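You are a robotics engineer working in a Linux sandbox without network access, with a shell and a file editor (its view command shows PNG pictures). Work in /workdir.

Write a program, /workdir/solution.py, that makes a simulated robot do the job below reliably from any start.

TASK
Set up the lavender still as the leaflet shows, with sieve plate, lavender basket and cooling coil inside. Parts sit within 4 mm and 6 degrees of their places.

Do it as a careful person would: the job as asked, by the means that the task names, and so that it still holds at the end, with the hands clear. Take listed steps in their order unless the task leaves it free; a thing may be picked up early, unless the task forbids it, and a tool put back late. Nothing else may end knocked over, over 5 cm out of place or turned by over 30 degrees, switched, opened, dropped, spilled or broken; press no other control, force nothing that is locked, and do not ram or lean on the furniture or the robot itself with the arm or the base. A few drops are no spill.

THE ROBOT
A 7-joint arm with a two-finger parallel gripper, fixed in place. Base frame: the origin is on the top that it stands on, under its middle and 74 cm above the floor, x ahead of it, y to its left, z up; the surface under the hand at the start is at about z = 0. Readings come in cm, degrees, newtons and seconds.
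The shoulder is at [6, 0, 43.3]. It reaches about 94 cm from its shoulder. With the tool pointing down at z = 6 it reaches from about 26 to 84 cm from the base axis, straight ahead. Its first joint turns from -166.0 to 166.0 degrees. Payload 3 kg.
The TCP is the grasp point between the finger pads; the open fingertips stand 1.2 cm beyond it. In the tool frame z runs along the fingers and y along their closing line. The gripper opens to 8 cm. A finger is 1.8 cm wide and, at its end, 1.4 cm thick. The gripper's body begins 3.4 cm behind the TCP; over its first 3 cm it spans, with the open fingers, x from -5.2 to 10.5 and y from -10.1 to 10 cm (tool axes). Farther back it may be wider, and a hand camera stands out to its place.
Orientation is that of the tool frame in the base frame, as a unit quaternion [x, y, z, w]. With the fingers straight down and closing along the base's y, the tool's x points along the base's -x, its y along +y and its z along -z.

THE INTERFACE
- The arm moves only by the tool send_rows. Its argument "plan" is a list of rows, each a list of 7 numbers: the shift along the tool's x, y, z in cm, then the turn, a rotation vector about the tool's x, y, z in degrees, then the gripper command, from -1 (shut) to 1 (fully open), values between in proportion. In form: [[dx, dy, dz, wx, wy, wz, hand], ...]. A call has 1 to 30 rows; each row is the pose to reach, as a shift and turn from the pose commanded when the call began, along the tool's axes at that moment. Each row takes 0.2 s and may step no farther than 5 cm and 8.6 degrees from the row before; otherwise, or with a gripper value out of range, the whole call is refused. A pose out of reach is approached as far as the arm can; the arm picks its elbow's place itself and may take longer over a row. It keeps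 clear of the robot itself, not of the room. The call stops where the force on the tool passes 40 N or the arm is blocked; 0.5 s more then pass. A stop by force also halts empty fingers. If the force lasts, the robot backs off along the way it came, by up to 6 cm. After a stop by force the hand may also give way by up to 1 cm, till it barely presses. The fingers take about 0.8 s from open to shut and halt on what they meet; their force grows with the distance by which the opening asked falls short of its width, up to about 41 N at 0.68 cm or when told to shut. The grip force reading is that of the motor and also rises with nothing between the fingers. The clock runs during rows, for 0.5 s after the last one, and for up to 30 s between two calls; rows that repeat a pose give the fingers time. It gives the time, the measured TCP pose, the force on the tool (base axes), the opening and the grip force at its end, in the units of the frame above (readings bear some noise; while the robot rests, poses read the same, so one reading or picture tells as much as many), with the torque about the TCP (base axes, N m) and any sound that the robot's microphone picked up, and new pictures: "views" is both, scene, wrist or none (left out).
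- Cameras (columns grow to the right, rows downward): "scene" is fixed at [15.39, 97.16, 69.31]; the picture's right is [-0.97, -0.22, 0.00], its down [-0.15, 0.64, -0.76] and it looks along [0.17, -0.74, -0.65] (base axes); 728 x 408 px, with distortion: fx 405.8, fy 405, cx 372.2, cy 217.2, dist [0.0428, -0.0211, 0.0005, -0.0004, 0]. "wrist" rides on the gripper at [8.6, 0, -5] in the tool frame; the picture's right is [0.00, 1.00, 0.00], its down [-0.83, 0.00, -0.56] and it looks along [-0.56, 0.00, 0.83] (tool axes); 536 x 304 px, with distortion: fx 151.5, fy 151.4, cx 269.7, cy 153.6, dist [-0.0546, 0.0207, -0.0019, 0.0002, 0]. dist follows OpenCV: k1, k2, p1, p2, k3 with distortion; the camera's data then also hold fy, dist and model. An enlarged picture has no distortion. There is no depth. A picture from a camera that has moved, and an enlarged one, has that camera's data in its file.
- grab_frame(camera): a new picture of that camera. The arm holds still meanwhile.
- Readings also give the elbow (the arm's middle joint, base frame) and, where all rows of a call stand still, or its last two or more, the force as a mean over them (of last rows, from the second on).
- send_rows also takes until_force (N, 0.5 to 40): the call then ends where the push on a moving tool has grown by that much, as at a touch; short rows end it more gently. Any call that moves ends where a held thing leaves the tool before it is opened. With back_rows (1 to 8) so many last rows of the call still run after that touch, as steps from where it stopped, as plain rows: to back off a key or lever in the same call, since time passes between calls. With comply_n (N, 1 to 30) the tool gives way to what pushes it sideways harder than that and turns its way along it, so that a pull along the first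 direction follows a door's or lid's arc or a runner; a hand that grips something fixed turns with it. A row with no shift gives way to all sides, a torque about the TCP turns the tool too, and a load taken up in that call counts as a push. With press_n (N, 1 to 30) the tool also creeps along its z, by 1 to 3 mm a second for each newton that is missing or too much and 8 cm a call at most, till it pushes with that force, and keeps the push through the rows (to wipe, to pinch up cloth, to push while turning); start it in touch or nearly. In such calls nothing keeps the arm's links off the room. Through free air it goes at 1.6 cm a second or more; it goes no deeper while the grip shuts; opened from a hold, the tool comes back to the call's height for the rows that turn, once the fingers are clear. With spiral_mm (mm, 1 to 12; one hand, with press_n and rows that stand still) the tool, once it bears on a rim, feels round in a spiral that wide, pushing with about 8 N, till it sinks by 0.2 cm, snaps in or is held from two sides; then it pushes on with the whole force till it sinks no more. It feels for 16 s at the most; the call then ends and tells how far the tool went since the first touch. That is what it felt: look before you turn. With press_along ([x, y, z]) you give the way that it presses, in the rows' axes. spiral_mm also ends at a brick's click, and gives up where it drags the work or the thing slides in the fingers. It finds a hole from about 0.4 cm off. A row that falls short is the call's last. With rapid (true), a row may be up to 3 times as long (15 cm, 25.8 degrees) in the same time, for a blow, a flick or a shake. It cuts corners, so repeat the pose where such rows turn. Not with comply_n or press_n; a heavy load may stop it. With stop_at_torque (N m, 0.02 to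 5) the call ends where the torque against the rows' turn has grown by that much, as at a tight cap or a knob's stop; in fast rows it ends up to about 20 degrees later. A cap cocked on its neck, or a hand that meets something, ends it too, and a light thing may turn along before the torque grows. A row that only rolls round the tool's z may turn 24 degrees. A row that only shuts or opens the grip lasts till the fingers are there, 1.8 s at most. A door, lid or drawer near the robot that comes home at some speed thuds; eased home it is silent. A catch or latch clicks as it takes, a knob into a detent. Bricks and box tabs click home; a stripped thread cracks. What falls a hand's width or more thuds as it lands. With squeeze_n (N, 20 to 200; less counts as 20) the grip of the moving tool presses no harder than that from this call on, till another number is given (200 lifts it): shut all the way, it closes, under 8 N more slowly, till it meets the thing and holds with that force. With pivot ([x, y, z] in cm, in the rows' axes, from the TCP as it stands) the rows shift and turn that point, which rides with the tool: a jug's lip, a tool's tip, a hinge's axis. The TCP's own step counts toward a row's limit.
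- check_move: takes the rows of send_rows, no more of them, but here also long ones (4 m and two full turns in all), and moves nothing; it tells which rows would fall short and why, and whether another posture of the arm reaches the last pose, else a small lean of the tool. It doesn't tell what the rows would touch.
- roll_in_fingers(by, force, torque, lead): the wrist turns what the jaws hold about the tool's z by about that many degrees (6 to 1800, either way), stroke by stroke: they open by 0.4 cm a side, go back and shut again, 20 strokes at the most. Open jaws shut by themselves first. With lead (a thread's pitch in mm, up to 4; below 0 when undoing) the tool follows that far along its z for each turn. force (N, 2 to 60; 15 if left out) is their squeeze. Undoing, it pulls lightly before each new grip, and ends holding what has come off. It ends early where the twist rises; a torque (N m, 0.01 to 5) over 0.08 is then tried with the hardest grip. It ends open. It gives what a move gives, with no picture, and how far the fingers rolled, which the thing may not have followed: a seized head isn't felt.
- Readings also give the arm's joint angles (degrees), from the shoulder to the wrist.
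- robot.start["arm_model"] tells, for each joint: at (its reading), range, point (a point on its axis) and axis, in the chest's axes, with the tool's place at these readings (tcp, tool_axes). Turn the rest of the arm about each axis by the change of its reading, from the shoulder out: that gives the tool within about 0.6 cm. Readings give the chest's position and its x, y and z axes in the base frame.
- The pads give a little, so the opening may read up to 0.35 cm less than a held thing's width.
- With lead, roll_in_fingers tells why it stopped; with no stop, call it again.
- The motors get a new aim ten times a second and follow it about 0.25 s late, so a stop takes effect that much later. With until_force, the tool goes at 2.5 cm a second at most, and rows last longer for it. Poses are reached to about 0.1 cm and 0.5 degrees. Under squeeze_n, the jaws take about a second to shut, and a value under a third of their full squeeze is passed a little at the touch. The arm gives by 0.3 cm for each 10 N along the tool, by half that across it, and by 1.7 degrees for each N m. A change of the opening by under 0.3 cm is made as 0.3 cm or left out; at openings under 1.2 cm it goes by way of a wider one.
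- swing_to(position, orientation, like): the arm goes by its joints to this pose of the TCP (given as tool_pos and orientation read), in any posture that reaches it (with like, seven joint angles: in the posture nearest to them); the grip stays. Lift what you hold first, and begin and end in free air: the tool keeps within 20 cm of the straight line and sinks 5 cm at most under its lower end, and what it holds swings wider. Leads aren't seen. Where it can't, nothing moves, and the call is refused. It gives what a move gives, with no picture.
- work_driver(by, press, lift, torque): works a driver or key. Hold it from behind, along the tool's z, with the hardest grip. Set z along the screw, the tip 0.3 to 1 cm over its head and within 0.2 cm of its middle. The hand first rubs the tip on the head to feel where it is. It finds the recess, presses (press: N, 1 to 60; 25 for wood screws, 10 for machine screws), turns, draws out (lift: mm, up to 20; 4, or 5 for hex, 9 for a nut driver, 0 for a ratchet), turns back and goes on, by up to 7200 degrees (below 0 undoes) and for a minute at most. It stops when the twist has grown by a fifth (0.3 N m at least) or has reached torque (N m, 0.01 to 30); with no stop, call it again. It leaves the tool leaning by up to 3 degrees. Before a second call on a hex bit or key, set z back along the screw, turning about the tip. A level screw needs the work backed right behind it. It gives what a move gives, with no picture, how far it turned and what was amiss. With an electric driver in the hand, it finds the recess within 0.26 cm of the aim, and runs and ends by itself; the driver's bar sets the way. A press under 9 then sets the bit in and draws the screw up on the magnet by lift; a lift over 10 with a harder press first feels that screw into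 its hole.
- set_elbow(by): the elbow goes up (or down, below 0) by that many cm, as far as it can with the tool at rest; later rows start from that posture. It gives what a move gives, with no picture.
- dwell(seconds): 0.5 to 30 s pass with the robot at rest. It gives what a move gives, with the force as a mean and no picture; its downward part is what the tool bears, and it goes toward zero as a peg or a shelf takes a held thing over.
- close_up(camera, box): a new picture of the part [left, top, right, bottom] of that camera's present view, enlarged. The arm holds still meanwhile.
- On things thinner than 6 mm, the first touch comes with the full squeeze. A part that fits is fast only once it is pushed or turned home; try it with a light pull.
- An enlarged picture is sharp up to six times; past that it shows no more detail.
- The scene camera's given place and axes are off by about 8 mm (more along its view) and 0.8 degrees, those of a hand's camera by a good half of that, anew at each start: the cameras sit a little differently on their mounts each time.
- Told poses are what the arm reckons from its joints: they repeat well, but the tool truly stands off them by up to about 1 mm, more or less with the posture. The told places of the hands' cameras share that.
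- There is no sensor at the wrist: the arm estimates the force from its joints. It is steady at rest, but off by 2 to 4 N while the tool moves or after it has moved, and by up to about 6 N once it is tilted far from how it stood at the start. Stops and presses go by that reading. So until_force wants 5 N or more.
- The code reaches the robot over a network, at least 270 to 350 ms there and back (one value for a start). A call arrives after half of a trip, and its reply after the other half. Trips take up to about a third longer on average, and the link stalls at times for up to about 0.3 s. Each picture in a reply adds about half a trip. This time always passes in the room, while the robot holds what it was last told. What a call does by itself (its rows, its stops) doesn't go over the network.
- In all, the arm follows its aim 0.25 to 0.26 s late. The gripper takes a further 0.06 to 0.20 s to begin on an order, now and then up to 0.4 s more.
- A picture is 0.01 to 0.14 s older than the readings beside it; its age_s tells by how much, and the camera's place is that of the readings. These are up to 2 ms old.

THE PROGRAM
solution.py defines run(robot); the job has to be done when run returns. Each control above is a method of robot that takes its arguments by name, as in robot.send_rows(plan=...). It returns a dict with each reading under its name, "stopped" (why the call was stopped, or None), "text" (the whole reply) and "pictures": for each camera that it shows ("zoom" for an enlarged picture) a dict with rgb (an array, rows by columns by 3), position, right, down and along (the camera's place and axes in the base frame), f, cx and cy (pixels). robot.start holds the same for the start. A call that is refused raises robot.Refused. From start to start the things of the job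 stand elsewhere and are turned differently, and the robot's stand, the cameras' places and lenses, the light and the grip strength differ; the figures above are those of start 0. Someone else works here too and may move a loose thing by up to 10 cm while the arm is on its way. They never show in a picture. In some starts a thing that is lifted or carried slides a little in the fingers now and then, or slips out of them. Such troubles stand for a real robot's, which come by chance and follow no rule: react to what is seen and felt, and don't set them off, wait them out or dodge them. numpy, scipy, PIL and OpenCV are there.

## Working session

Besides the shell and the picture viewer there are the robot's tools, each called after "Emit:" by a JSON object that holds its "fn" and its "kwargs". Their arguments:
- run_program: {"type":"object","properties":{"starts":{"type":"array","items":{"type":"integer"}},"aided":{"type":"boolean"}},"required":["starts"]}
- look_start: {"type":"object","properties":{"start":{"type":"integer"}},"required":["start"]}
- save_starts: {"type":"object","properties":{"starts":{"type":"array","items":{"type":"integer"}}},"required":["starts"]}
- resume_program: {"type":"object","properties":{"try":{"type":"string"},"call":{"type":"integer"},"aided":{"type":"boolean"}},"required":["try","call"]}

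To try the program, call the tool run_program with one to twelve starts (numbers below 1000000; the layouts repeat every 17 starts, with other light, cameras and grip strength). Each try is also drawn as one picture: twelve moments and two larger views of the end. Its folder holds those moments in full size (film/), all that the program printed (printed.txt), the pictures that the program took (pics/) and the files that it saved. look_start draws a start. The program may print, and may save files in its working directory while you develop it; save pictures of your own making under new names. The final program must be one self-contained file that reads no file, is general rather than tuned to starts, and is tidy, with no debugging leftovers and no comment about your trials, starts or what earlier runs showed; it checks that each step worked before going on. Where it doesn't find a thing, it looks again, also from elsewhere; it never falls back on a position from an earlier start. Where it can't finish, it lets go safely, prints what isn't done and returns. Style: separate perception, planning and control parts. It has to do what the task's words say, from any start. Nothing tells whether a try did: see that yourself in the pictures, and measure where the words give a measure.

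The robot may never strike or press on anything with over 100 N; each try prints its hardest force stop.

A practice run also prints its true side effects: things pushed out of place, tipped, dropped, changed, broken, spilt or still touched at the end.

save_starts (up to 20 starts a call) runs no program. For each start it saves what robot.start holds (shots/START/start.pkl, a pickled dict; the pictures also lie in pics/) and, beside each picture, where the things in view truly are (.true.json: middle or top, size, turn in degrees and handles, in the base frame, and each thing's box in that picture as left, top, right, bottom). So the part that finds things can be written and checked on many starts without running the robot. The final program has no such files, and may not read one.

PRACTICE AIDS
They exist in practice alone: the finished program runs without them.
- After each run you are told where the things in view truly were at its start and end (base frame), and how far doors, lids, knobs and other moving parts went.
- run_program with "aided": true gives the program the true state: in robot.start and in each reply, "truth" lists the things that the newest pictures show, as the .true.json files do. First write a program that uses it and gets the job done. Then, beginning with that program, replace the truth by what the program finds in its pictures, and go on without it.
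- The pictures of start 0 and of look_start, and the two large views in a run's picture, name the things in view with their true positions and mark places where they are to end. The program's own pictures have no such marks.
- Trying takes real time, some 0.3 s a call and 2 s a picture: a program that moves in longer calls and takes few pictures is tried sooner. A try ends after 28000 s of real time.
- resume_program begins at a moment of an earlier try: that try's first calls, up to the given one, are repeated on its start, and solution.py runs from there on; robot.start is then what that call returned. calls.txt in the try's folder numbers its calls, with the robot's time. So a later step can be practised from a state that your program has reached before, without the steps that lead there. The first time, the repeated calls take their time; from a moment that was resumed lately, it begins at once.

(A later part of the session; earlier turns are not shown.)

```bash
cd /workdir && cat src/e_fit.py src/f_find.py | head -c 29500
```

```text
# ======================================================================
# Perception: fitting shapes to the edges in pictures
# ======================================================================

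EDGE_CONTRAST = 22.0
EDGE_DIRECTIONS = 8
TABLE_GREY = 175.0

# The ranges of hue, saturation and brightness in which the materials show, once the table is a neutral grey.
ANY_HUE = (-99, 999)
COLOURS = {
    TABLE: (ANY_HUE, (-1, 0.12), (0.35, 0.9)), COPPER: ((-8, 30), (0.35, 2), (0.08, 2)),
    BRASS: ((24, 55), (0.22, 2), (0.2, 2)), STEEL: (ANY_HUE, (-1, 0.16), (0.3, 2)),
    WHITE: (ANY_HUE, (-1, 0.12), (0.4, 2)), IRON: (ANY_HUE, (-1, 0.4), (-1, 0.46)),
    PURPLE: ((243, 280), (0.12, 2), (0.15, 2)), BLUE: ((212, 236), (0.35, 2), (0.15, 2)),
    WOOD: ((28, 45), (0.15, 0.6), (0.5, 2)), CLAY: ((12, 23), (0.4, 0.68), (0.2, 2)),
    GLASS: ((8, 27), (0.35, 2), (0.12, 0.6)), PRINT: (ANY_HUE, (-1, 0.1), (0.72, 2)),
}


class View:
    """An undistorted picture. `optics` holds the colour balance and the error of the camera's mount."""

    def __init__(self, picture, optics, tool, opening):
        self.rgb, self.optics = np.asarray(picture["rgb"]), optics
        u, _, v = np.linalg.svd(np.array([picture["right"], picture["down"], picture["along"]], float).T)
        self.told = frame(picture["position"], u @ v)
        self.f, self.centre = float(picture["f"]), np.array([picture["cx"], picture["cy"]], float)
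        self.size = np.array(self.rgb.shape[1::-1])
        self.tool, self.fingers = tool, fingers_at(round(opening, 1))
        self._layers = {}

    @property
    def camera(self):
        return self.told @ self.optics.mount

    def image(self):
        return cv2.GaussianBlur((self.rgb * self.optics.gain).astype(np.float32), (0, 0), 0.8)

    def tensor(self):
        """How strongly the colour changes along x and y: the sums xx, xy and yy."""
        dx, dy = (cv2.Sobel(self.image, cv2.CV_32F, *order) / 4 for order in ((1, 0), (0, 1)))
        scale = (0.5 + self.image.mean(axis=2) / 255) ** 2
        return [np.sum(a * b, axis=2) / scale for a, b in ((dx, dx), (dx, dy), (dy, dy))]

    def likeness(self):
        """For each material, how much each pixel looks like it."""
        hue, saturation, brightness = cv2.split(cv2.cvtColor(self.image / 255, cv2.COLOR_RGB2HSV))
        channels = (((hue + 40) % 360 - 40, 5), (saturation, 0.07), (brightness, 0.1))
        layers = np.ones((len(COLOURS),) + hue.shape, np.float32)
        for material, ranges in COLOURS.items():
            for (channel, soft), (low, high) in zip(channels, ranges):
                layers[material] *= np.clip(1 + np.minimum(channel - low, high - channel) / soft, 0, 1)
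        busy = (self.tensor[0] + self.tensor[2] > EDGE_CONTRAST ** 2).astype(np.float32)
        layers[PRINT] = np.prod([np.minimum(3 * cv2.blur(x, (31, 31)), 1) for x in (layers[PRINT], busy)], axis=0)
        return (layers * 255).astype(np.uint8)

    def layers(self, slack):
        """The likenesses, followed by maps of the edges that lie within `slack` pixels, one for each direction."""
        if slack not in self._layers:
            xx, xy, yy = self.tensor
            across = [np.sqrt(np.abs(xx * c * c + 2 * xy * c * s + yy * s * s))
                      for c, s, _ in map(level, np.arange(EDGE_DIRECTIONS) * 180 / EDGE_DIRECTIONS)]
            disc = cv2.getStructuringElement(cv2.MORPH_ELLIPSE, (2 * slack + 1,) * 2)
            excess = [np.maximum(g - across[k - EDGE_DIRECTIONS // 2], 0) for k, g in enumerate(across)]
            edges = [cv2.dilate((255 * g / (g + EDGE_CONTRAST)).astype(np.uint8), disc) for g in excess]
            self._layers[slack] = np.concatenate([self.likeness, edges])
        return self._layers[slack]

    def uncovered(self, screens):
        """A mask of the pixels, within the border, that the (body, pose) pairs cover with boards at most."""
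        mask = np.zeros(self.rgb.shape[:2], np.uint8)
        mask[1:-1, 1:-1] = 1
        for body, pose in screens:
            for shape in body.shapes:
                seen = apply(inverse(self.camera) @ pose @ shape.at, shape.corners)
                if seen[:, 2].min() > 0.5 and WOOD not in shape.materials:
                    cv2.fillConvexPoly(mask, cv2.convexHull(self.project(seen).round().astype(np.int32)), 0)
        return mask

    def project(self, seen):
        """Pixels of points that are given in the camera's frame."""
        return self.f * seen[..., :2] / np.maximum(seen[..., 2:], 0.1) + self.centre

    def pixels(self, points):
        return self.project(apply(inverse(self.camera), points))

    def scale_at(self, point):
        """Pixels to a centimetre."""
        return self.f / np.linalg.norm(self.camera[:3, 3] - point)

    def within(self, pixels, border=0):
        return np.all((pixels >= border) & (pixels <= self.size - 1 - border), axis=-1)

    def rays(self, pixels):
        flat = (np.asarray(pixels, float) - self.centre) / self.f
        return np.concatenate([flat, np.ones(flat.shape[:-1] + (1,))], axis=-1) @ self.camera[:3, :3].T

    def sample(self, pixels):
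        """Interpolated colours at a two-dimensional array of pixels."""
        return cv2.remap(self.image, pixels.astype(np.float32), None, cv2.INTER_LINEAR, borderMode=cv2.BORDER_REPLICATE)

    def shows(self, point, reach=0.0):
        """Whether the picture takes in some of the ball round this point."""
        seen = apply(inverse(self.camera), point)
        return seen[2] > 1 and bool(self.within(self.project(seen), -self.f * reach / seen[2]))


def unhidden(points, lens, screens):
    """Which of the points none of the (body, pose) pairs hides from the lens."""
    clear = np.ones(len(points), bool)
    for body, pose in screens:
        own, eye = apply(inverse(pose), points[clear]), apply(inverse(pose), lens)
        clear[clear] = body.cast(own + 0.03 * unit(eye - own), eye - own)[0] > 1
    return clear


class Outline:
    """The edges that a body would show in a view; `screens` are (body, pose) pairs that may hide them."""

    def __init__(self, view, camera, body, pose, screens=(), spacing=4.0):
        self.view = view
        eye = apply(inverse(pose), camera[:3, 3])
        step = spacing * max(np.linalg.norm(eye - body.middle) - body.reach / 3, 3.0) / view.f
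        points, tangents = body.edges(eye, step)
        relative = inverse(camera) @ pose
        seen = apply(relative, points)
        keep = np.flatnonzero((seen[:, 2] > 1) & view.within(view.project(seen), 3))
        keep = keep[unhidden(apply(pose, points[keep]), camera[:3, 3], screens)]
        self.points, self.whole = points[keep], len(points)
        self.pixels = view.project(seen[keep])
        along = view.project(apply(relative, self.points + 0.01 * tangents[keep])) - self.pixels
        self.normals = unit(along)[:, ::-1] * [1, -1]

    def profiles(self, span):
        """The strength of the picture's edges across the outline, from -span to span pixels."""
        across = np.arange(-span - 1, span + 2)[None, :, None] * self.normals[:, None]
        along = self.normals[:, None, ::-1] * [1.5, -1.5]
        strip = sum(self.view.sample(self.pixels[:, None] + across + k * along) for k in (-1, 0, 1)) / 3
        change = np.linalg.norm(strip[:, 2:] - strip[:, :-2], axis=2)
        return change / (0.5 + strip[:, 1:-1].mean(axis=2) / 255)

    def match(self, span):
        """Find the picture's edge beside each point; sets `offsets`, `targets` and `weights`."""
        self.offsets, self.weights = np.zeros(len(self.points)), np.zeros(len(self.points))
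        if len(self.points):
            strength = self.profiles(span + 1)
            left, mid, right = strength[:, :-2], strength[:, 1:-1], strength[:, 2:]
            steps = np.arange(-span, span + 1)
            merit = np.where((mid >= left) & (mid > right), mid / (mid + EDGE_CONTRAST), 0)
            best = np.arange(len(mid)), np.argmax(merit * np.exp(-(steps / (1.2 * span)) ** 2), axis=1)
            curve = np.minimum(left[best] - 2 * mid[best] + right[best], -1e-6)
            self.offsets = steps[best[1]] + np.clip(0.5 * (left[best] - right[best]) / curve, -0.5, 0.5)
            self.weights = np.clip(2 * merit[best] - 0.3, 0, 1)
        self.targets = self.pixels + self.offsets[:, None] * self.normals
        return self

    def misses(self, relative):
        """How far the points lie from their edges if the body stands at `relative` to the camera."""
        return np.sum((self.view.project(apply(relative, self.points)) - self.targets) * self.normals, axis=1)

    def support(self, tolerance=1.3):
        """For each point, how well an edge of the picture bears it out."""
        return np.minimum(self.weights * 2, 1) * (np.abs(self.offsets) < tolerance)


def fit_edges(sightings, slack, spans=(10, 6, 4, 3, 2), spacing=4.0):
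    """Adjust parameters, which start at zero, until outlines lie on their pictures' edges.

    `sightings(parameters)` lists (view, camera pose, body, body pose, screens); `slack` tells how far
    each parameter is expected to be off. Gives the parameters and the last outlines."""
    slack = np.asarray(slack, float)
    values = np.zeros(len(slack))

    def outlines_at(span):
        return [Outline(*sighting, spacing=spacing).match(span) for sighting in sightings(values)]

    for span in spans:
        outlines = outlines_at(span)

        def misses(trial):
            return np.concatenate([o.misses(inverse(s[1]) @ s[3]) for o, s in zip(outlines, sightings(trial))])

        miss = misses(values)
        slopes = np.stack([(misses(values + step) - miss) / 1e-3 for step in np.eye(len(slack)) * 1e-3], axis=1)
        trust = np.concatenate([o.weights for o in outlines]) / 4
        change = np.zeros(len(slack))
        for scale in np.geomspace(span, max(span / 5, 0.5), 6):
            weights = trust / (1 + ((miss + slopes @ change) / scale) ** 2) ** 2
            normal = slopes.T @ (slopes * weights[:, None]) + np.diag(slack ** -2)
            change = -np.linalg.solve(normal, slopes.T @ (weights * miss) + values / slack ** 2)
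        values = values + change
    return values, outlines_at(2)


def nudged(pose, values, about=(0, 0, 0)):
    """The pose shifted and turned, along the outer axes, about one of its own points."""
    pivot = apply(pose, about)
    return frame(pivot + values[:3], rotation_of(values[3:6])) @ frame(-pivot) @ pose


def support_of(outlines):
    """The share of the outlines that the pictures bear out; it is less where little of the body is in view."""
    support = np.concatenate([o.support() for o in outlines])
    return float(support.sum() / (len(support) + 0.2 * max(o.whole for o in outlines) + 1))


# ======================================================================
# Perception: finding things in pictures
# ======================================================================

Find = namedtuple("Find", "score kind pose")
FAINT, PLAUSIBLE, CONVINCING = 0.15, 0.3, 0.5

# How far a pose may be off, along and about x, y and z.
RESTING = np.array([0.5, 0.5, 0.003, 0.02, 0.02, 6.0])
LYING = np.array([0.5, 0.5, 0.1, 3.0, 3.0, 6.0])
SEATED = np.array([0.2, 0.2, 0.003, 0.05, 0.05, 2.0])
FIXED = np.full(6, 1e-4)
SLID = np.array([0.4, 0.15, 0.4, 0.01, 0.01, 0.01])
SWUNG = np.array([0.4, 0.15, 0.4, 0.01, 8.0, 0.01])
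HELD = np.array([0.4, 0.15, 0.4, 3.0, 8.0, 3.0])
SPUN = np.array([0.01, 0.01, 0.01, 0.01, 0.01, 3.0])
LOOSE = np.array([0.5, 0.5, 0.4, 6.0, 6.0, 6.0])


def slack_at_rest(pose):
    return RESTING if abs(pose[2, 2]) > 0.999 else LYING


def patches(body, eye, count=11):
    """Points on a body as seen from `eye` and their materials; then points on rays that just miss it."""
    axes = swing(UP, body.middle - eye)
    seen = (body.corners - eye) @ axes
    flat = seen[:, :2] / np.maximum(seen[:, 2:], 0.5)
    spread = np.linspace(-0.5, 0.5, count)
    grid = np.stack(np.meshgrid(spread, spread), axis=-1).reshape(-1, 2)
    grid = (flat.min(axis=0) + flat.max(axis=0)) / 2 + 1.35 * np.ptp(flat, axis=0) * grid
    rays = np.column_stack([grid, np.ones(len(grid))]) @ axes.T
    reach, materials = body.cast(eye, rays)
    hit = np.isfinite(reach)
    beside = cv2.dilate(hit.reshape(count, count).astype(np.uint8), np.ones((3, 3))).ravel().astype(bool) & ~hit
    around = eye + rays[beside] * np.linalg.norm(body.middle - eye)
    return eye + rays[hit] * reach[hit, None], materials[hit], around


def screens_before(view, point, reach, screens):
    """The fingers, and those of the (body, pose) pairs that may hide some of the ball round a point."""
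    lens = view.camera[:3, 3]
    found = [(view.fingers, view.tool)]
    for body, pose in screens:
        middle = apply(pose, body.middle)
        share = np.clip((middle - lens) @ (point - lens) / np.sum((point - lens) ** 2), 0, 1)
        if np.linalg.norm(lens + share * (point - lens) - middle) < body.reach + share * reach:
            found.append((body, pose))
    return found


def overlap(a, b):
    """Whether two finds or things claim the same piece of the table."""
    a, b = (cv2.convexHull(apply(x.pose, x.kind.body.corners)[:, :2].astype(np.float32)) for x in (a, b))
    return cv2.intersectConvexConvex(a, b)[0] > 0.25 * min(cv2.contourArea(a), cv2.contourArea(b))


def needle_in(view, pose, height):
    """The heading, in its own frame, of the red needle on a part's top; None if the view does not show it."""
    line = np.arange(-1.3, 1.31, 0.04)
    grid = np.stack(np.meshgrid(line, line, [height]), axis=-1)[:, :, 0]
    inside = np.hypot(grid[..., 0], grid[..., 1]) < 1.3
    colours, spots = view.sample(view.pixels(apply(pose, grid)))[inside], grid[inside][:, :2]
    redness = (colours[:, 0] - colours[:, 1:].mean(axis=1)) / (colours.mean(axis=1) + 1)
    redness -= np.median(redness)
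    if redness.max() < 0.06 or unit(apply(inverse(pose), view.camera[:3, 3]) - UP * height)[2] < 0.2:
        return None
    weights = np.maximum(redness - redness.max() / 3, 0)
    middle = np.average(spots, axis=0, weights=weights)
    spreads, axes = np.linalg.eigh(np.cov(spots.T, aweights=weights, ddof=0))
    along = axes[:, 1] @ middle
    if spreads[0] < 0.1 ** 2 and 0.17 ** 2 < spreads[1] < 0.35 ** 2 and 0.35 < abs(along) < 0.8:
        return heading(axes[:, 1] * along)
    return None


def dial_turned(kind, pose, views):
    """The pose turned so that the needle lies as the sharpest view shows it."""
    for view in sorted(views, key=lambda view: -view.scale_at(pose[:3, 3])):
        needle = needle_in(view, pose, kind.body.bounds[1][2])
        if needle is not None:
            return pose @ turn(z=needle - kind.dial)
    return pose


def cube(half, step, axes):
    """Offsets `step` apart that reach `half` along those of x, y and z that are marked in `axes`."""
    line = np.arange(-half, half + step, step)
    return np.stack(np.meshgrid(*[line if wanted else [0.0] for wanted in axes]), axis=-1).reshape(-1, 3)


def ground_under(point, things):
    """The height of the table or of the board under a point."""
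    for thing in things:
        if thing.kind in (STAND, PARTS_BOARD):
            board = thing.kind.body.shapes[0]
            if np.all(np.abs(apply(inverse(thing.pose @ board.at), point)[:2]) < board.half[:2]):
                return BOARD_TOP
    return 0.0


class Search:
    """Looks for things in a set of views, among the things that are known."""

    def __init__(self, views, known):
        self.views, self.known = views, known
        self.screens = [(PLINTH, np.eye(4))] + [(t.kind.body, t.pose) for t in known if t.kind is not WALL]

    def masks(self):
        return {view: view.uncovered([(view.fingers, view.tool), *self.screens]) for view in self.views}

    def best_views(self, point, reach, count):
        """The views that show the most of the ball round a point."""
        probes = point + reach * np.array([(0, 0, 0), *map(level, range(0, 360, 60))])
        rated = []
        for view in self.views:
            if view.shows(point, reach):
                column, row = np.clip(view.pixels(probes), 0, view.size - 1).astype(int).T
                rated.append((np.mean(self.masks[view][row, column]) * view.scale_at(point) ** 0.5, view))
        return [view for share, view in sorted(rated, key=lambda entry: -entry[0])[:count] if share > 0]

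    def promise(self, kind, spot, half):
        """How much of the kind's colours and of clear edges shows round a spot, up to 1."""
        shares = []
        for view in self.best_views(spot, half, 2):
            (x, y), scale = view.pixels(spot).astype(int), view.scale_at(spot)
            span, size = int(scale * (half + kind.body.reach / 3)), scale * np.sort(np.ptp(kind.body.bounds, axis=0))
            window = np.s_[max(y - span, 0):max(y + span, 0), max(x - span, 0):max(x + span, 0)]
            mask = self.masks[view][window]
            coloured = np.sum(np.max([view.likeness[m][window] for m in kind.colours], axis=0) * mask > 128)
            edged = np.sum((view.tensor[0][window] + view.tensor[2][window]) * mask > 25 ** 2)
            shares.append(min(coloured / (0.25 * size[1] * size[2]), edged / (8 * size[2]), 1))
        return np.mean(shares) if shares else 0.0

    def scores(self, kind, pose, views, offsets, step):
        """How well the kind matches at the pose when shifted by each of the offsets, which are `step` apart."""
        sums, counts = np.zeros((3, len(offsets))), np.zeros((3, len(offsets)))
        for view in views:
            relative, mask = inverse(view.camera) @ pose, self.masks[view]
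            eye = inverse(relative)[:3, 3]
            points, tangents = kind.body.edges(eye, kind.body.reach / 5)
            along = view.project(apply(relative, points + 0.01 * tangents)) - view.project(apply(relative, points))
            direction = np.arctan2(along[:, 0], -along[:, 1]) / np.pi * EDGE_DIRECTIONS
            surface, materials, around = patches(kind.body, eye)
            groups = ((points, len(COLOURS) + direction.round().astype(int) % EDGE_DIRECTIONS),
                      (surface, materials), (around, np.full(len(around), TABLE)))
            layers = view.layers(int(0.5 * step * view.scale_at(apply(pose, kind.body.middle))))
            shifts = (offsets @ view.camera[:3, :3]).astype(np.float32)
            for k, (spots, layer) in enumerate(groups):
                x, y, z = apply(relative, spots).astype(np.float32).T[:, :, None] + shifts.T[:, None]
                z = view.f / np.maximum(z, 1)
                column = np.clip(x * z + np.float32(view.centre[0] + 0.5), 0, view.size[0] - 1).astype(np.int32)
                row = np.clip(y * z + np.float32(view.centre[1] + 0.5), 0, view.size[1] - 1).astype(np.int32)
                index = row * view.size[0] + column
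                seen = mask.take(index)
                sums[k] += np.sum(layers.take(index + layer[:, None] * mask.size) * seen, axis=0) / max(len(spots), 1)
                counts[k] += np.sum(seen, axis=0) / max(len(spots), 1)
        edges, surface, around = sums / 255 / (counts + 0.15)
        return edges * surface * (0.5 + 0.5 * around)

    def best_near(self, kind, poses, half, view_count):
        """The best match when the kind is slid up to `half` from these poses, which share their middle."""
        step = np.clip(kind.body.reach / 14, 0.3, 1.5)
        offsets = cube(half, step, (1, 1, 0))
        views = self.best_views(apply(poses[0], kind.body.middle), max(half, kind.body.reach / 2), view_count)
        return self.best_shifts(kind, poses, views, offsets, step)[0]

    def vacant(self, find):
        """Whether a thing can be there: parts may lie on the boards, and nothing is behind the wall."""
        for thing in self.known:
            if thing.kind is WALL:
                if apply(inverse(thing.pose) @ find.pose, find.kind.body.middle)[1] > WALL.body.middle[1] + 2:
                    return False
            elif not (find.kind.on and thing.kind in (STAND, PARTS_BOARD)) and overlap(find, thing):
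                return False
        corners = apply(find.pose, find.kind.body.corners)
        return not find.kind.on or abs(corners[:, 2].min() - ground_under(corners.mean(axis=0), self.known)) < 1

    def candidates(self, kind, tilts, centre=(0, 0, 0), radius=88.0, count=3):
        """The best matches within `radius` of a point, fitted to the edges and rated."""
        half = max(5.0, 0.6 * kind.body.reach)
        cells = math.ceil((radius - half) / 2 / half)
        line = np.arange(-cells, cells + 1) * 2 * half
        spots = [np.add(centre, (x, y, 0)) for x in line for y in line if math.hypot(x, y) < radius + half / 2]
        spots = [spot for spot in spots if self.promise(kind, spot + UP * min(kind.body.middle[2], 4), half) > 0.35]
        stride = 120 if kind.period == 120 else 30 if kind.body.reach < 22 else 10
        rough = [self.best_near(kind, [moved(pose, spot) for pose in kind.attitudes(tilt, stride)], half, 2)
                 for tilt in tilts for spot in spots]
        found, seen = [], []
        for find in ranked(rough):
            middle = apply(find.pose, kind.body.middle)
            if len(found) < count and all(np.linalg.norm(middle - other) > half / 2 for other in seen) and self.vacant(find):
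                seen.append(middle)
                turns = np.arange(-stride / 2, stride / 2 + 1, min(7.5, stride / 2))
                turns = [*turns, *(turns + 180 if stride == 30 else [])]
                pose = self.best_near(kind, headed(kind, find.pose, turns), half / 2, 3).pose
                found.append(self.fitted(kind, pose, slack_at_rest(pose) * max(1, kind.body.reach / 8)))
        return ranked(found)

    def share_in_view(self, kind, pose):
        """The largest share of a thing that one of the views shows unhidden."""
        points, shares = apply(pose, kind.body.surface(kind.body.reach / 3)), [0.0]
        for view in self.views:
            screens = screens_before(view, apply(pose, kind.body.middle), kind.body.reach, self.screens)
            shares.append(np.mean([view.shows(point) for point in points] & unhidden(points, view.camera[:3, 3], screens)))
        return max(shares)

    def again(self, kind, pose, slack):
        """The best fit at or close to a pose."""
        find = self.fitted(kind, pose, slack)
        if find.score < CONVINCING:
            rough = self.best_near(kind, headed(kind, pose, (-12, -6, 0, 6, 12)), 1.5, 3)
            find = simplest_of([find, self.fitted(kind, rough.pose, slack)], 0.9)
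        return find

    def tumbled(self, kind, point):
        """The best fit at any tilt, with the thing's middle within a few centimetres of a point."""
        views, offsets = self.best_views(point, kind.body.reach, 3), cube(3.0, 0.6, (1, 1, 1))
        poses = [turn(z=yaw) @ turn(x=tilt) @ turn(z=spin - yaw) for tilt in range(0, 181, 15)
                 for yaw in np.arange(0, 360, 15 / max(math.sin(math.radians(tilt)), 0.01))
                 for spin in range(0, 1 if kind.round else kind.period, 40)]
        poses = [moved(pose, point - apply(pose, kind.body.middle)) for pose in poses]
        finds = [self.fitted(kind, find.pose, LOOSE) for find in self.best_shifts(kind, poses, views, offsets, 0.6)[:6]]
        return best_of(finds)

    def best_shifts(self, kind, poses, views, offsets, step):
        """The best match for each of the poses when it is shifted by the offsets, the best of them first."""
        scores = [self.scores(kind, pose, views, offsets, step) for pose in poses]
        return ranked([Find(row.max(), kind, moved(pose, offsets[row.argmax()])) for row, pose in zip(scores, poses)])

    def in_hand(self, kind, pose, tool, expected):
        """The fit of a held part that assumes the least movement in the fingers, if it rates nearly as the best."""
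        finds = [self.fitted(kind, pose, slack, tool) for slack in (FIXED, SLID, SWUNG, HELD)]
        if best_of(finds).score < expected:
            finds.append(self.swung(kind, pose, tool))
        find = simplest_of(finds, 0.87)
        return self.respun(find) if kind.period == 120 else find

    def respun(self, find):
        """A ring turned about its own axis till its lugs fit."""
        rough = best_of([self.fitted(find.kind, find.pose @ turn(z=a), FIXED) for a in sorted(range(-21, 22, 3), key=abs)])
        return self.fitted(find.kind, rough.pose, SPUN, rough.pose)

    def swung(self, kind, pose, tool):
        """The best fit of a held part that may have slid far between the fingers and swung about their closing line."""
        poses = [tool @ turn(y=pitch) @ inverse(tool) @ pose for pitch in range(-104, 105, 8)]
        rough = self.best_shifts(kind, poses, self.views, cube(2.1, 0.3, (1, 0, 1)) @ tool[:3, :3].T, 0.5)
        best = best_of([self.fitted(kind, find.pose, SWUNG, tool) for find in rough[:4]])
        return simplest_of([best, self.fitted(kind, best.pose, HELD, tool)], 0.87)

    def fitted(self, kind, pose, slack, about=None):
        """The pose fitted to the edges, with a rating of how well edges and colours agree with it.

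        `slack` holds along and about the axes of the frame `about`, or of the base frame at the thing's middle."""
        body, middle = kind.body, apply(pose, kind.body.middle)
        about = frame(middle) if about is None else about
        sights = [(view, screens_before(view, middle, body.reach, self.screens))
                  for view in self.views if view.shows(middle, body.reach / 2)]
        if not sights:
            return Find(0.0, kind, pose)

        def trial(values):
            return about @ nudged(np.eye(4), values) @ inverse(about) @ pose

        def sightings(values):
            return [(view, view.camera, body, trial(values), screens) for view, screens in sights]

        reach = 1.3 * max(slack[:3]) * max(view.scale_at(middle) for view, _ in sights)
        values, outlines = fit_edges(sightings, slack, [span for span in (12, 8, 5) if span < reach + 3] + [3, 2])
        found = trial(values) if kind.dial is None else dial_turned(kind, trial(values), [view for view, _ in sights])
        return Find(support_of(outlines) * colour_match(sightings(values)), kind, found)


def headed(kind, pose, turns):
    """The pose turned about the upright through its middle by each of these angles, where that would show."""
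    shows = not kind.round or abs(pose[2, 2]) < 0.99
    return [nudged(pose, (0, 0, 0, 0, 0, a), kind.body.middle) for a in (turns if shows else [0])]


def ranked(finds):
    return sorted(finds, key=lambda find: -find.score)


def best_of(finds):
    return max(finds, key=lambda find: find.score)


def simplest_of(finds, share):
    """The first of the finds that has this share of the best rating."""
    return next(find for find in finds if find.score >= share * best_of(finds).score)


def colour_match(sightings):
    """The share of the visible surface that has the colour of its material."""
    total, count = 0.0, 5
    for view, camera, body, pose, screens in sightings:
        points, materials, _ = patches(body, apply(inverse(pose), camera[:3, 3]), 19)
        points = apply(pose, points)
        keep = unhidden(points, camera[:3, 3], screens) & view.within(view.pixels(points))
        column, row = view.pixels(points[keep]).round().astype(int).T
        total, count = total + np.sum(view.likeness[materials[keep], row, column] / 255), count + np.sum(keep)
    return total / count
```

```bash
cd /workdir && cat src/e_fit.py src/f_find.py | tail -c +29501; cat src/g_scene.py
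```

```text
# ======================================================================
# Perception: what stands where on the table
# ======================================================================

class Optics:
    """What is learnt about the hand camera: the colour balance, and how it truly sits on its mount."""

    def __init__(self):
        self.gain, self.mount = np.ones(3), np.eye(4)

    def balance(self, views):
        """Take the commonest colour near the robot, the table's, for a neutral grey."""
        ground = np.array([level(a) * r for a in range(-70, 71, 2) for r in range(22, 56, 2)])
        colours = []
        for view in views:
            pixels = view.pixels(ground)
            column, row = pixels[view.within(pixels)].astype(int).T
            colours.append(view.rgb[row, column].astype(float))
        colours = np.concatenate(colours)
        self.gain = TABLE_GREY / np.median(colours[np.ptp(colours, axis=1) < 0.25 * colours.max(axis=1)], axis=0)

    def calibrate(self, views, stand, screens):
        """Fit the mount and the stand's pose together."""
        sights = [(view, screens_before(view, stand.middle, STAND.body.reach, screens))
                  for view in views if view.shows(stand.middle, 12)]

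        def sightings(values):
            mount, pose = self.mount @ nudged(np.eye(4), values[6:]), nudged(stand.pose, values[:6])
            return [(view, view.told @ mount, STAND.body, pose, hiding) for view, hiding in sights]

        values, outlines = fit_edges(sightings, [*RESTING, *[0.5] * 3, *[0.4] * 3], (16, 10, 6, 4, 3, 2))
        self.mount, stand.pose = self.mount @ nudged(np.eye(4), values[6:]), nudged(stand.pose, values[:6])
        return support_of(outlines)


class Scene:
    """The stand, the parts and the other things, as last seen."""

    def __init__(self, optics):
        self.optics, self.stand, self.others = optics, Thing(STAND), []
        self.parts = [Thing(kind) for kind in PARTS]
        self.named = {thing.name: thing for thing in [self.stand, *self.parts]}

    def things(self, *without):
        return [t for t in [self.stand, *self.parts, *self.others] if t.pose is not None and t not in without]

    def search(self, views, *without):
        return Search(views, self.things(*without))

    def missing(self):
        return [thing for thing in [self.stand, *self.parts] if thing.pose is None]

    def loose_near(self, part, radius):
        """The other things round a part that somebody might have moved."""
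        return [thing for thing in self.things(part) if not thing.seated and thing.kind not in (LEAFLET, WALL)
                and np.linalg.norm((thing.middle - part.middle)[:2]) < radius]

    def riders(self, thing):
        """The parts that stand on a board."""
        return [part for part in self.things(thing) if part.kind.on and ground_under(part.middle, [thing])]

    def move(self, thing, pose):
        for part in self.riders(thing):
            part.pose = pose @ inverse(thing.pose) @ part.pose
        thing.pose = pose

    def holes_for(self, kind):
        return [t.pose @ kind.stowed for t in self.others if t.kind is PARTS_BOARD and kind.stowed is not None]

    def supports(self, part):
        """The things that a seated part stands on."""
        return [self.named[name] for name in (part.kind.on, *(["cooling coil"] if part.name == "swan neck" else []))]

    def seat_of(self, part):
        """Where the part belongs, going by the things that it stands on."""
        first, *second = self.supports(part)
        seat = first.pose @ part.kind.seat
        if second:
            high, low = apply(first.pose, SOCKETS[0]), apply(second[0].pose, SOCKETS[1])
            seat = frame([*(high + low)[:2] / 2, seat[2, 3]]) @ turn(z=heading(low - high)) @ shift(-NECK_SPAN / 2)
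        return seat

    def depth_of(self, part):
        """How far the part has to rise to come out of the seat or the hole that it is in."""
        places = [(hole, HOLE_DEPTH) for hole in self.holes_for(part.kind)] + [(self.seat_of(part), part.kind.depth)]
        return max([depth for pose, depth in places if np.linalg.norm(part.middle - apply(pose, part.kind.body.middle))
                    < 1.5 + depth / 2] + [0.0])

    def refit(self, views, thing):
        """Take the thing's pose from the views if they bear it out; gives their rating."""
        find = self.search(views, thing).again(thing.kind, thing.pose, slack_at_rest(thing.pose))
        if find.score > PLAUSIBLE:
            thing.pose = find.pose
        return find.score

    def touch_up(self, views, thing):
        """Correct the pose of a thing that has not moved; tells whether the views show it."""
        find = self.search(views, thing).fitted(thing.kind, thing.pose, SEATED)
        if find.score > FAINT:
            thing.pose = find.pose
        return find.score > FAINT

    def refresh(self, views, things):
        """Check those of the things that are well in view, and follow any that has left its place."""
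        for thing in things:
            search = self.search(views, thing)
            if search.share_in_view(thing.kind, thing.pose) > 0.6:
                find = search.again(thing.kind, thing.pose, slack_at_rest(thing.pose))
                if find.score < FAINT:
                    self.follow(views, thing)
                elif find.score > CONVINCING and not thing.kind.alike(thing.pose, find.pose, 0.3, 3):
                    self.move(thing, find.pose)

    def follow(self, views, thing):
        """Look for a thing round the place where it was; tells whether it is found."""
        for guess in self.guesses(views, thing, thing.middle, 14.0)[:1]:
            if guess.score > PLAUSIBLE + 0.05:
                self.move(thing, guess.pose)
                return True
        return False

    def guesses(self, views, thing, centre, radius):
        """Where the thing may be at rest within `radius` of a point, the likeliest first."""
        kind = thing.kind
        search = self.search(views, thing, *self.riders(thing))
        finds = [find for height in ((0, BOARD_TOP) if kind.on else (0,))
                 for find in search.candidates(kind, (0, *kind.rests), (*centre[:2], height), radius)]
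        return ranked(finds + [search.again(kind, hole, RESTING) for hole in self.holes_for(kind)])

    def sits(self, views, part):
        """Whether the views show the part in its seat; if so, it counts as seated."""
        search, kind = self.search(views, part), part.kind
        seat = kind.spun(self.seat_of(part), part.pose)
        find = simplest_of([search.fitted(kind, seat, RESTING), search.again(kind, seat, LOOSE)], 0.75)
        off = apply(find.pose, kind.body.middle) - apply(seat, kind.body.middle)
        part.seated = find.score > PLAUSIBLE - 0.05 and abs(off[2]) < 0.3 and kind.alike(seat, find.pose, 0.5, 4)
        if part.seated:
            part.pose = frame([*find.pose[:2, 3], seat[2, 3]]) @ turn(z=heading(find.pose[:3, 0]))
        return part.seated

    def examine(self, views, part):
        """Find a part, however it lies, in close views of the place where it should be; tells whether it is there."""
        search, kind = self.search(views, part), part.kind
        if self.depth_of(part) == kind.depth and self.sits(views, part):
            return True
        finds = [search.again(kind, part.pose, slack_at_rest(part.pose)), *self.guesses(views, part, part.middle, 5.0)]
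        rest = best_of(finds)
        finds = [rest, search.again(kind, rest.pose, LOOSE), search.again(kind, part.pose, LOOSE)]
        if best_of(finds).score < CONVINCING:
            points = [part.middle] + [apply(rest.pose, kind.body.middle)] * (rest.score > FAINT)
            finds += [search.tumbled(kind, point + UP) for point in points]
        find = simplest_of(finds, 0.8)
        if find.score > PLAUSIBLE:
            part.pose = find.pose
        return find.score > PLAUSIBLE

    def survey(self, views):
        """Find whatever is still missing in views from above."""
        if self.stand.pose is None:
            self.stand.pose = next((f.pose for f in self.search(views).candidates(STAND, (0,), radius=70, count=2)
                                    if f.score > 0.2), None)
            if self.stand.pose is None:
                return
            self.optics.calibrate(views, self.stand, self.search(views, self.stand).screens)
        self.find_parts_board(views)
        self.find_leaflet(views)
        self.find_small_things(views)

    def find_parts_board(self, views):
        """The swan neck stands in this board, and tells it from other boards."""
        neck, search = self.named["swan neck"], self.search(views)
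        if neck.pose is None:
            pairs = [(board, search.fitted(neck.kind, board.pose @ neck.kind.stowed, RESTING / 2))
                     for find in search.candidates(PARTS_BOARD, (0,)) for half_turn in (0, 180)
                     for board in [search.fitted(PARTS_BOARD, nudged(find.pose, (0, 0, 0, 0, 0, half_turn),
                                                                     PARTS_BOARD.body.middle), RESTING)]]
            for board, found in sorted(pairs, key=lambda pair: -pair[0].score - pair[1].score)[:1]:
                if min(board.score, found.score) > PLAUSIBLE:
                    neck.pose = found.pose
                    self.others.append(Thing(PARTS_BOARD, board.pose))

    def find_leaflet(self, views):
        if not any(thing.kind is LEAFLET for thing in self.others):
            for find in self.search(views).candidates(LEAFLET, (0,), radius=100, count=4)[:1]:
                if find.score > PLAUSIBLE + 0.05:
                    self.others += [Thing(LEAFLET, find.pose), Thing(WALL, find.pose)]

    def find_small_things(self, views):
        """Give each piece of the table to the kind that matches it best; parts may also lie on their sides."""
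        kinds = [part.kind for part in self.missing() if part.name != "swan neck"]
        search = self.search(views)
        finds = [find for kind in kinds for find in search.candidates(kind, (0,))]
        finds += [search.fitted(kind, pose, RESTING / 2) for kind in kinds for pose in self.holes_for(kind)]
        finds += [find for kind in (PLANT, PHIAL) for find in search.candidates(kind, (0,), radius=112, count=5)]
        sure = assigned(finds, CONVINCING)
        search = Search(views, self.things() + sure)
        for kind in kinds:
            if not any(find.kind is kind for find in sure):
                finds += search.candidates(kind, kind.rests)
        for find in assigned(finds, PLAUSIBLE):
            if find.kind.on:
                self.named[find.kind.name].pose = find.pose
            else:
                self.others.append(Thing(find.kind, find.pose))


def assigned(finds, least):
    """The best finds that leave each other room, one for each part."""
    taken = []
    for find in ranked(finds):
        if find.score > least and not any(find.kind.on and other.kind is find.kind or overlap(find, other) for other in taken):
            taken.append(find)
    return taken
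```

```bash
cd /workdir && cat src/h_plan.py
```

```text
# ======================================================================
# Planning: free space, grasps, ways in and out, and paths
# ======================================================================

TRAVEL_MARGIN = 2.0
LEAST_ROOM = 0.12
PICK_GAPS, RELEASE_GAPS = (2.0, 1.0), (1.2, 0.6)  # how much wider than the part the fingers open
LOOKOUT_HEIGHT = 13.5  # the empty hand comes in above every loose part

Grasp = namedtuple("Grasp", "cost tool width")  # the tool's pose in the part's frame
# The tool's offsets at which it is past a seat's mouth, in free air with the part, and in free air without it.
Route = namedtuple("Route", "mouth loaded empty")
# The part's pose and its depth in the seat there; the way in and out, and the posture in which that way begins.
Visit = namedtuple("Visit", "cost pose depth route joints opening")
Plan = namedtuple("Plan", "cost grasp pick place")


PALM_FIELD, FINGER_FIELD = Field(PALM, 0.2), Field(Body(*fingers_at(0.0).shapes[:3]), 0.08)
HAND_CORNERS = np.concatenate([fingers_at(FULL_OPENING).corners, PALM.corners])


def hand_distance(tool, opening, columns):
    """How far the hand is from the nearest of the points, which are the columns of an array."""
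    back = inverse(tool).astype(np.float32)
    own = back[:3, :3] @ columns + back[:3, 3:]
    palm = PALM_FIELD.nearest(own)
    own[1] = np.abs(own[1]) - opening / 2
    return min(palm, FINGER_FIELD.nearest(own))


def columns_of(points):
    return np.ascontiguousarray(points.T, np.float32)


class Space:
    """The things on the table as clouds of points, with the room that the robot has among them."""

    PLINTH_POINTS = PLINTH.surface(1.2)
    PLINTH_COLUMNS = columns_of(PLINTH_POINTS[PLINTH_POINTS[:, 2] < 60])
    # Balls that cover the arm: the joint whose frame holds the ball, its place in that frame, its radius.
    BALLS = ((2, (4, 0, -12), 7.0), (3, (0, 0, 0), 8.5), (3, (-8, 0, 9), 7.0), (3, (-8, 0, 18), 7.0),
             (4, (0, 4, -11), 7.0), (4, (0, -4, -11), 7.0), (5, (0, 5, 0), 6.5), (5, (0, -5, 0), 6.5),
             (6, (0, 0, -4), 5.5), (6, (0, 0, 1), 5.5))

    def __init__(self, kinematics, things):
        self.kinematics = kinematics
        clouds = [apply(thing.pose, thing.kind.points) for thing in things]
        self.clouds = [columns_of(cloud) for cloud in clouds]
        self.lows = np.array([cloud.min(axis=0) for cloud in clouds]).reshape(-1, 3)
        self.highs = np.array([cloud.max(axis=0) for cloud in clouds]).reshape(-1, 3)
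        self.tree = cKDTree(np.concatenate(clouds + [self.PLINTH_POINTS]))

    def hand_room(self, tool, opening, limit=TRAVEL_MARGIN):
        """The room round the hand; the fingertips may come close to the table, and the robot shuns its plinth."""
        corners = apply(tool, HAND_CORNERS)
        low, high = corners.min(axis=0) - limit, corners.max(axis=0) + limit
        if low[2] + limit < 0.08:
            return 0.0
        room = min(limit, np.min(corners[:, 2] + np.where(HAND_CORNERS[:, 2] > -1, 0.9, -0.3)))
        for k in np.flatnonzero(np.all((self.lows < high) & (self.highs > low), axis=1)):
            room = min(room, hand_distance(tool, opening, self.clouds[k]))
            if room < 0:
                return room
        if low[0] < 16 and low[1] < 23 and high[1] > -14:
            room = min(room, hand_distance(tool, FULL_OPENING, self.PLINTH_COLUMNS) - 0.6)
        return room

    def load_room(self, tool, load, limit=TRAVEL_MARGIN):
        """The room round the points of a held part, which are given in the tool's frame."""
        points = apply(tool, load)
        return min(limit, points[:, 2].min(), self.tree.query(points, distance_upper_bound=limit)[0].min())

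    def arm_room(self, joints, limit=TRAVEL_MARGIN):
        frames = self.kinematics.frames(joints)
        centres = np.stack([frames[..., k, :3, :3] @ at + frames[..., k, :3, 3] for k, at, _ in self.BALLS], axis=-2)
        reach = np.minimum(self.tree.query(centres, distance_upper_bound=10 + limit)[0], centres[..., 2])
        return np.minimum((reach - [radius for _, _, radius in self.BALLS]).min(axis=-1), limit)

    def room(self, tool, opening, load, limit=TRAVEL_MARGIN):
        room = self.hand_room(tool, opening, limit)
        return room if load is None or room <= 0 else self.load_room(tool, load, room)


@functools.lru_cache(maxsize=None)
def grasps_of(kind):
    """The ways to hold a part, the handiest first."""
    found = []
    tilts = [0] + [sign * t for t in (8, 15, 22, 30, 40, 50, 60, 75, 90, 110, 130, 150) for sign in (-1, 1)] + [180]
    for hold, tilt in itertools.product(kind.holds, tilts):
        if hold.blind[0] < tilt < hold.blind[1]:
            continue
        upward = math.copysign(1, math.cos(math.radians(tilt)) + 1e-6)
        rise = FINGERTIP * abs(math.cos(math.radians(tilt))) + PAD_HALF_WIDTH * abs(math.sin(math.radians(tilt)))
        length = hold.high - hold.low
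        for tips in np.arange(-0.72, length - 0.6, 0.45 if length < 4 else 0.9):
            overlap = min(length, tips + 2 * PAD_HALF_WIDTH) - max(tips, 0)
            height = (hold.low if upward > 0 else hold.high) + upward * (tips + rise)
            tool = hold.at @ tool_down((0, 0, height), 0, tilt)
            if overlap > 0.6 and hand_distance(tool, hold.width + 0.8, columns_of(kind.points)) > 0.1:
                above = np.clip((tool[2, 3] - kind.weight[2]) / 2, -1, 1)
                cost = hold.cost + min(abs(tilt), 90) / 30 + 1.5 * (1.6 - min(overlap, 1.6)) + 0.5 * (1 - above)
                found.append(Grasp(cost, tool, hold.width))
    return sorted(found, key=lambda grasp: grasp.cost)


def load_of(kind, grasp):
    """Points on the part, in the tool's frame."""
    return apply(inverse(grasp.tool), kind.bulk.surface(1.0))


class Planner:
    """Plans for one part among the other things, from the posture that the arm has now."""

    def __init__(self, kinematics, things, joints, failed=()):
        self.kinematics, self.joints, self.failed = kinematics, np.asarray(joints), failed
        self.space = Space(kinematics, things)

    def distance(self, joints):
        """A cost for the way from the present posture."""
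        return np.abs((joints - self.joints) / (400, 300, 300, 300, 300, 300, 300)).sum(axis=-1)

    def effort(self, joints):
        return self.kinematics.strain(joints) + self.distance(joints)

    def transfer(self, kind, pose, depth, goals):
        """The best grasp with which the part can be taken from `depth` deep in a seat and set at one of the goals."""
        best, bound, patience = None, 25.0, np.inf
        for grasp in grasps_of(kind):
            patience -= 1
            if grasp.cost + 1.0 >= bound or patience < 0:
                break
            pick = self.visit(kind, pose, depth, grasp, bound - grasp.cost, picking=True)
            place = pick and self.placing(kind, goals, grasp, bound - grasp.cost - pick.cost)
            if place:
                best = Plan(grasp.cost + pick.cost + place.cost, grasp, pick, place)
                bound, patience = best.cost - 0.4, 4 * (pick.cost + place.cost) ** 1.5
        return best

    def placing(self, kind, goals, grasp, bound=25.0):
        """The best way to set the held part at one of the goals: (pose, depth of the seat) pairs, the best first."""
        for goal, depth in goals:
            visit = self.visit(kind, goal, depth, grasp, bound, picking=False)
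            if visit:
                return visit
        return None

    def visit(self, kind, pose, depth, grasp, bound, picking):
        """The best way for the hand to take the part from a pose or to leave it there, if it costs under `bound`."""
        poses = kind.spins(pose)
        tools = np.array(poses) @ grasp.tool
        efforts = np.maximum(*(self.kinematics.least_costs(shift(z=rise) @ tools, self.effort) for rise in (0, depth + 2)))
        openings = [min(grasp.width + extra, FULL_OPENING) for extra in (PICK_GAPS if picking else RELEASE_GAPS)]
        queue = [(effort, k, None, None) for k, effort in enumerate(efforts) if tools[k, 2, 2] < 0.3
                 and not any(close(tools[k], other, 1, 12) for other in self.failed)]
        heapq.heapify(queue)
        best, tries = None, 0
        while queue and queue[0][0] < bound - 0.2 and tries < (3 if best else 9):
            _, k, cost, opening = heapq.heappop(queue)
            if cost is None:
                cost, opening = min((0.5 * n + self.crowding(self.space.hand_room(tools[k], opening, 1.2)), opening)
                                    for n, opening in enumerate(openings))
                heapq.heappush(queue, (efforts[k] + cost, k, cost, opening))
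                continue
            tries += 1
            for extra, route in self.routes(kind, poses[k], grasp, depth, opening, LOOKOUT_HEIGHT * picking):
                effort, joints = self.postures_along(tools[k], route, picking)
                if cost + extra + effort < bound:
                    bound = cost + extra + effort
                    best = Visit(bound, poses[k], depth, route, joints, opening)
                if effort < efforts[k] + 0.7:
                    break
        return best

    @staticmethod
    def crowding(room):
        return 3.0 * (1.2 - room) ** 2 if room >= LEAST_ROOM else np.inf

    def routes(self, kind, pose, grasp, depth, opening, height):
        """Ways out to free air, with their costs: straight up out of the seat, then on upward or at a slant.

        The empty hand goes up to `height`, and a part that might swing down in the fingers gets room to hang."""
        tool, load = pose @ grasp.tool, load_of(kind, grasp)
        own, free = columns_of(apply(pose, kind.points)), TRAVEL_MARGIN + 0.2
        lever = abs(np.cross(apply(pose, kind.weight) - tool[:3, 3], UP) @ tool[:3, 1])
        hanging = np.linalg.norm(load, axis=1).max() + free if lever > 1.5 else 0.0
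        outward = level(heading(tool[:3, 3] - self.kinematics.shoulder))
        mouth = UP * (depth + 2.5)
        for extra, way in ((0.0, UP), (0.3, unit(UP + 0.5 * outward)), (0.6, unit(UP + 1.5 * outward)),
                           (0.5, unit(0.3 * UP - tool[:3, 2]))):
            offsets = [*np.linspace(0 * mouth, mouth, int(mouth[2]) + 2)[1:], *(mouth + way * s for s in range(1, 20))]
            tightest, at_start, loaded = 1.2, None, None
            for offset in offsets:
                there = moved(tool, offset)
                room, beside = self.space.hand_room(there, opening, free + 0.1), hand_distance(there, opening, own)
                tightest = min(tightest, room)
                if room < LEAST_ROOM or beside < 0.05:
                    break
                if offset[2] < depth + 0.8:
                    continue
                carried = self.space.load_room(there, load, free + 0.1)
                at_start = carried if at_start is None else at_start
                if carried < min(0.7, at_start - 0.2):
                    break
                if loaded is None and offset[2] >= mouth[2] and min(room, carried) > free and there[2, 3] > hanging:
                    loaded = offset
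                if loaded is not None and min(room, beside) > free and offset[2] > max(5.0, height - tool[2, 3]):
                    yield extra + self.crowding(tightest) / 3, Route(mouth, loaded, offset)
                    break

    def postures_along(self, spot, route, picking):
        """The cost of the arm's postures along a route from a tool pose, and the posture in which to come in."""
        kinematics, outside = self.kinematics, moved(spot, route.empty)
        inner, outer = kinematics.postures(spot), kinematics.postures(outside)
        if not len(inner) or not len(outer):
            return np.inf, None
        hard = kinematics.strain(inner)[:, None] + np.maximum(np.abs(inner[:, None] - outer).max(axis=2) - 30, 0) / 10

        def nearest(joints):
            return np.argmin(np.abs(joints[:, None, 3:] - outer[:, 3:]).max(axis=2)
                             + 0.1 * np.abs(joints[:, None, 2] - outer[:, 2]), axis=1)

        def cost(joints):
            own = kinematics.strain(joints)
            return np.maximum(own, hard.min(axis=0)[nearest(joints)]) + 0.2 * own + self.distance(joints)

        joints = kinematics.best(outside, cost)
        within = inner[hard[:, nearest(joints[None])[0]].argmin()]
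        entry = joints if picking else kinematics.nearest(moved(spot, route.loaded), joints)
        if entry is None or self.space.arm_room(within) < 1.0 or self.space.arm_room(entry) < TRAVEL_MARGIN:
            return np.inf, None
        return cost(joints[None])[0], entry

    def parking(self, kind, avoid):
        """Goals on the roomiest spots of the table for setting a part down, in order to take it anew."""
        spots = np.array([level(a) * r for a in range(-80, 81, 4) for r in range(38, 63, 3)])
        beside = [self.space.tree.query(spots + UP * z)[0] for z in (2, 10, 18)]
        merit = np.minimum(np.min([beside[0] + 3, *beside[1:]], axis=0), 16) - np.linalg.norm(spots - avoid, axis=1) / 30
        merit[np.linalg.norm(spots - avoid, axis=1) < 8] = -np.inf
        chosen = []
        for spot in spots[np.argsort(-merit)]:
            if len(chosen) < 2 and all(np.linalg.norm(spot - other) > 10 for other in chosen):
                chosen.append(spot)
        tilts = (0, *kind.rests[:1]) if kind.foot > 0.5 and kind.period < 360 else kind.rests[:1]
        return [(moved(pose, spot), 0.0) for tilt in tilts for spot in chosen for pose in kind.attitudes(tilt, 60)]

    def lookout(self, point, distance, yaws):
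        """The handiest posture from which the camera sees a point, facing one of these ways; or None."""
        tools = [tool_down((0, 0, 0), yaw, tilt) for yaw in yaws for tilt in (0, -15, 15, -30)]
        tools = [moved(tool, point - apply(tool, LENS + distance * CLEAR_SIGHT)) for tool in tools]
        efforts = self.kinematics.least_costs(tools, self.effort) + np.tile((0, 0.2, 0.2, 0.5), len(yaws))
        for k in np.argsort(efforts)[:np.sum(efforts < 8)]:
            if self.space.hand_room(tools[k], FULL_OPENING, 2.8) >= 2.8:
                joints = self.kinematics.best(tools[k], self.effort)
                if joints is not None and self.space.arm_room(joints) >= TRAVEL_MARGIN:
                    return joints
        return None


class Router:
    """Finds ways for the arm through free air, from its present posture, with the points of a held part if any."""

    SWEEP = np.array([0.6, 0.6, 0.3, 0.5, 0.25, 0.25, 0.12])  # about how far a degree of each joint moves the hand
    STRIDE = np.array([10, 12, 10, 7, 20, 14, 25])

    def __init__(self, space, joints, opening, load):
        self.space, self.kinematics, self.joints, self.opening, self.load = space, space.kinematics, joints, opening, load
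        self.tool = self.kinematics.tool(joints)
        self.room_here = space.room(self.tool, opening, load)

    def path(self, goal):
        """Postures through which the arm can swing to the posture `goal`, or None."""
        if self.free(self.joints, goal):
            return [goal]
        free = functools.lru_cache(None)(lambda first, last: self.free(np.array(first), np.array(last)))
        ends = [self.escapes(self.joints), self.escapes(goal)]
        for (_, first), (_, last) in sorted(itertools.product(*ends), key=lambda pair: pair[0][0] + pair[1][0]):
            stops = [tuple(posture) for posture in (self.joints, first, last, goal)]
            if free(*stops[:2]) and free(*stops[2:]) and free(*stops[1:3]):
                return self.shortened([self.joints, first, last, goal])
        return self.detour(goal)

    def escapes(self, joints):
        """The posture itself and others above it, with their costs."""
        tool, found = self.kinematics.tool(joints), [(0.0, joints)]
        outward = level(heading(tool[:3, 3] - self.kinematics.shoulder))
        for rise, out in itertools.product((0, 5, 10, 16, 23, 32, 42), (0, -9, 9, -20, 18)):
            if (rise or out) and tool[2, 3] + rise < 62:
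                other = self.kinematics.nearest(moved(tool, rise * UP + out * outward), joints, 40)
                if other is not None and self.kinematics.margin(other) > 3:
                    found.append((rise + abs(out) / 2 + np.abs(other - joints).max() / 20, other))
        return found

    def detour(self, goal, rounds=900):
        """Grow random chains of postures from both ends, favouring high ones, till two of them can be joined."""
        random = np.random.default_rng(0)
        trees = [[self.joints]], [[goal]]
        for k in range(rounds):
            own, other = trees[k % 2], trees[1 - k % 2]
            heights = np.minimum(self.kinematics.tool(np.array([chain[-1] for chain in own]))[:, 2, 3], 50)
            chain = own[np.argmax(heights + random.gumbel(size=len(own)) * 6)]
            posture = np.clip(chain[-1] + random.normal(size=7) * self.STRIDE * random.uniform(0.3, 1.3),
                              self.kinematics.low + 4, self.kinematics.high - 4)
            if self.free(chain[-1], posture):
                own.append(chain + [posture])
                for near in sorted(other, key=lambda end: np.abs(end[-1] - posture) @ self.SWEEP)[:2]:
                    if self.free(posture, near[-1]):
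                        return self.shortened((own[-1] + near[::-1])[::-1 if k % 2 else 1])
        return None

    def shortened(self, stops):
        """The stops after the first, without those that can be skipped."""
        if len(stops) == 1:
            return []
        k = next(k for k in range(len(stops) - 1, 0, -1) if k == 1 or self.free(stops[0], stops[k]))
        return [stops[k]] * bool(np.any(stops[k] != stops[0])) + self.shortened(stops[k:])

    def free(self, first, last):
        """Whether the joints can go straight from one posture to the other; less room will do near a tight start."""
        count = int(np.abs(last - first) @ self.SWEEP / 1.2) + 2
        joints = np.linspace(first, last, count)
        tools = self.kinematics.tool(joints)
        gone = np.linalg.norm(tools[:, :3, 3] - self.tool[:3, 3], axis=1)
        needed = np.minimum(TRAVEL_MARGIN, self.room_here - 0.2 + gone / 8) - 0.01
        order = sorted(range(count), key=lambda k: (k % 8 > 0, k % 2))
        return bool(np.all(tools[:, 2, 2] < 0.4)
                    and all(self.space.room(tools[k], self.opening, self.load) >= needed[k] for k in order)
                    and np.all(self.space.arm_room(joints) >= needed - 1.0))
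```

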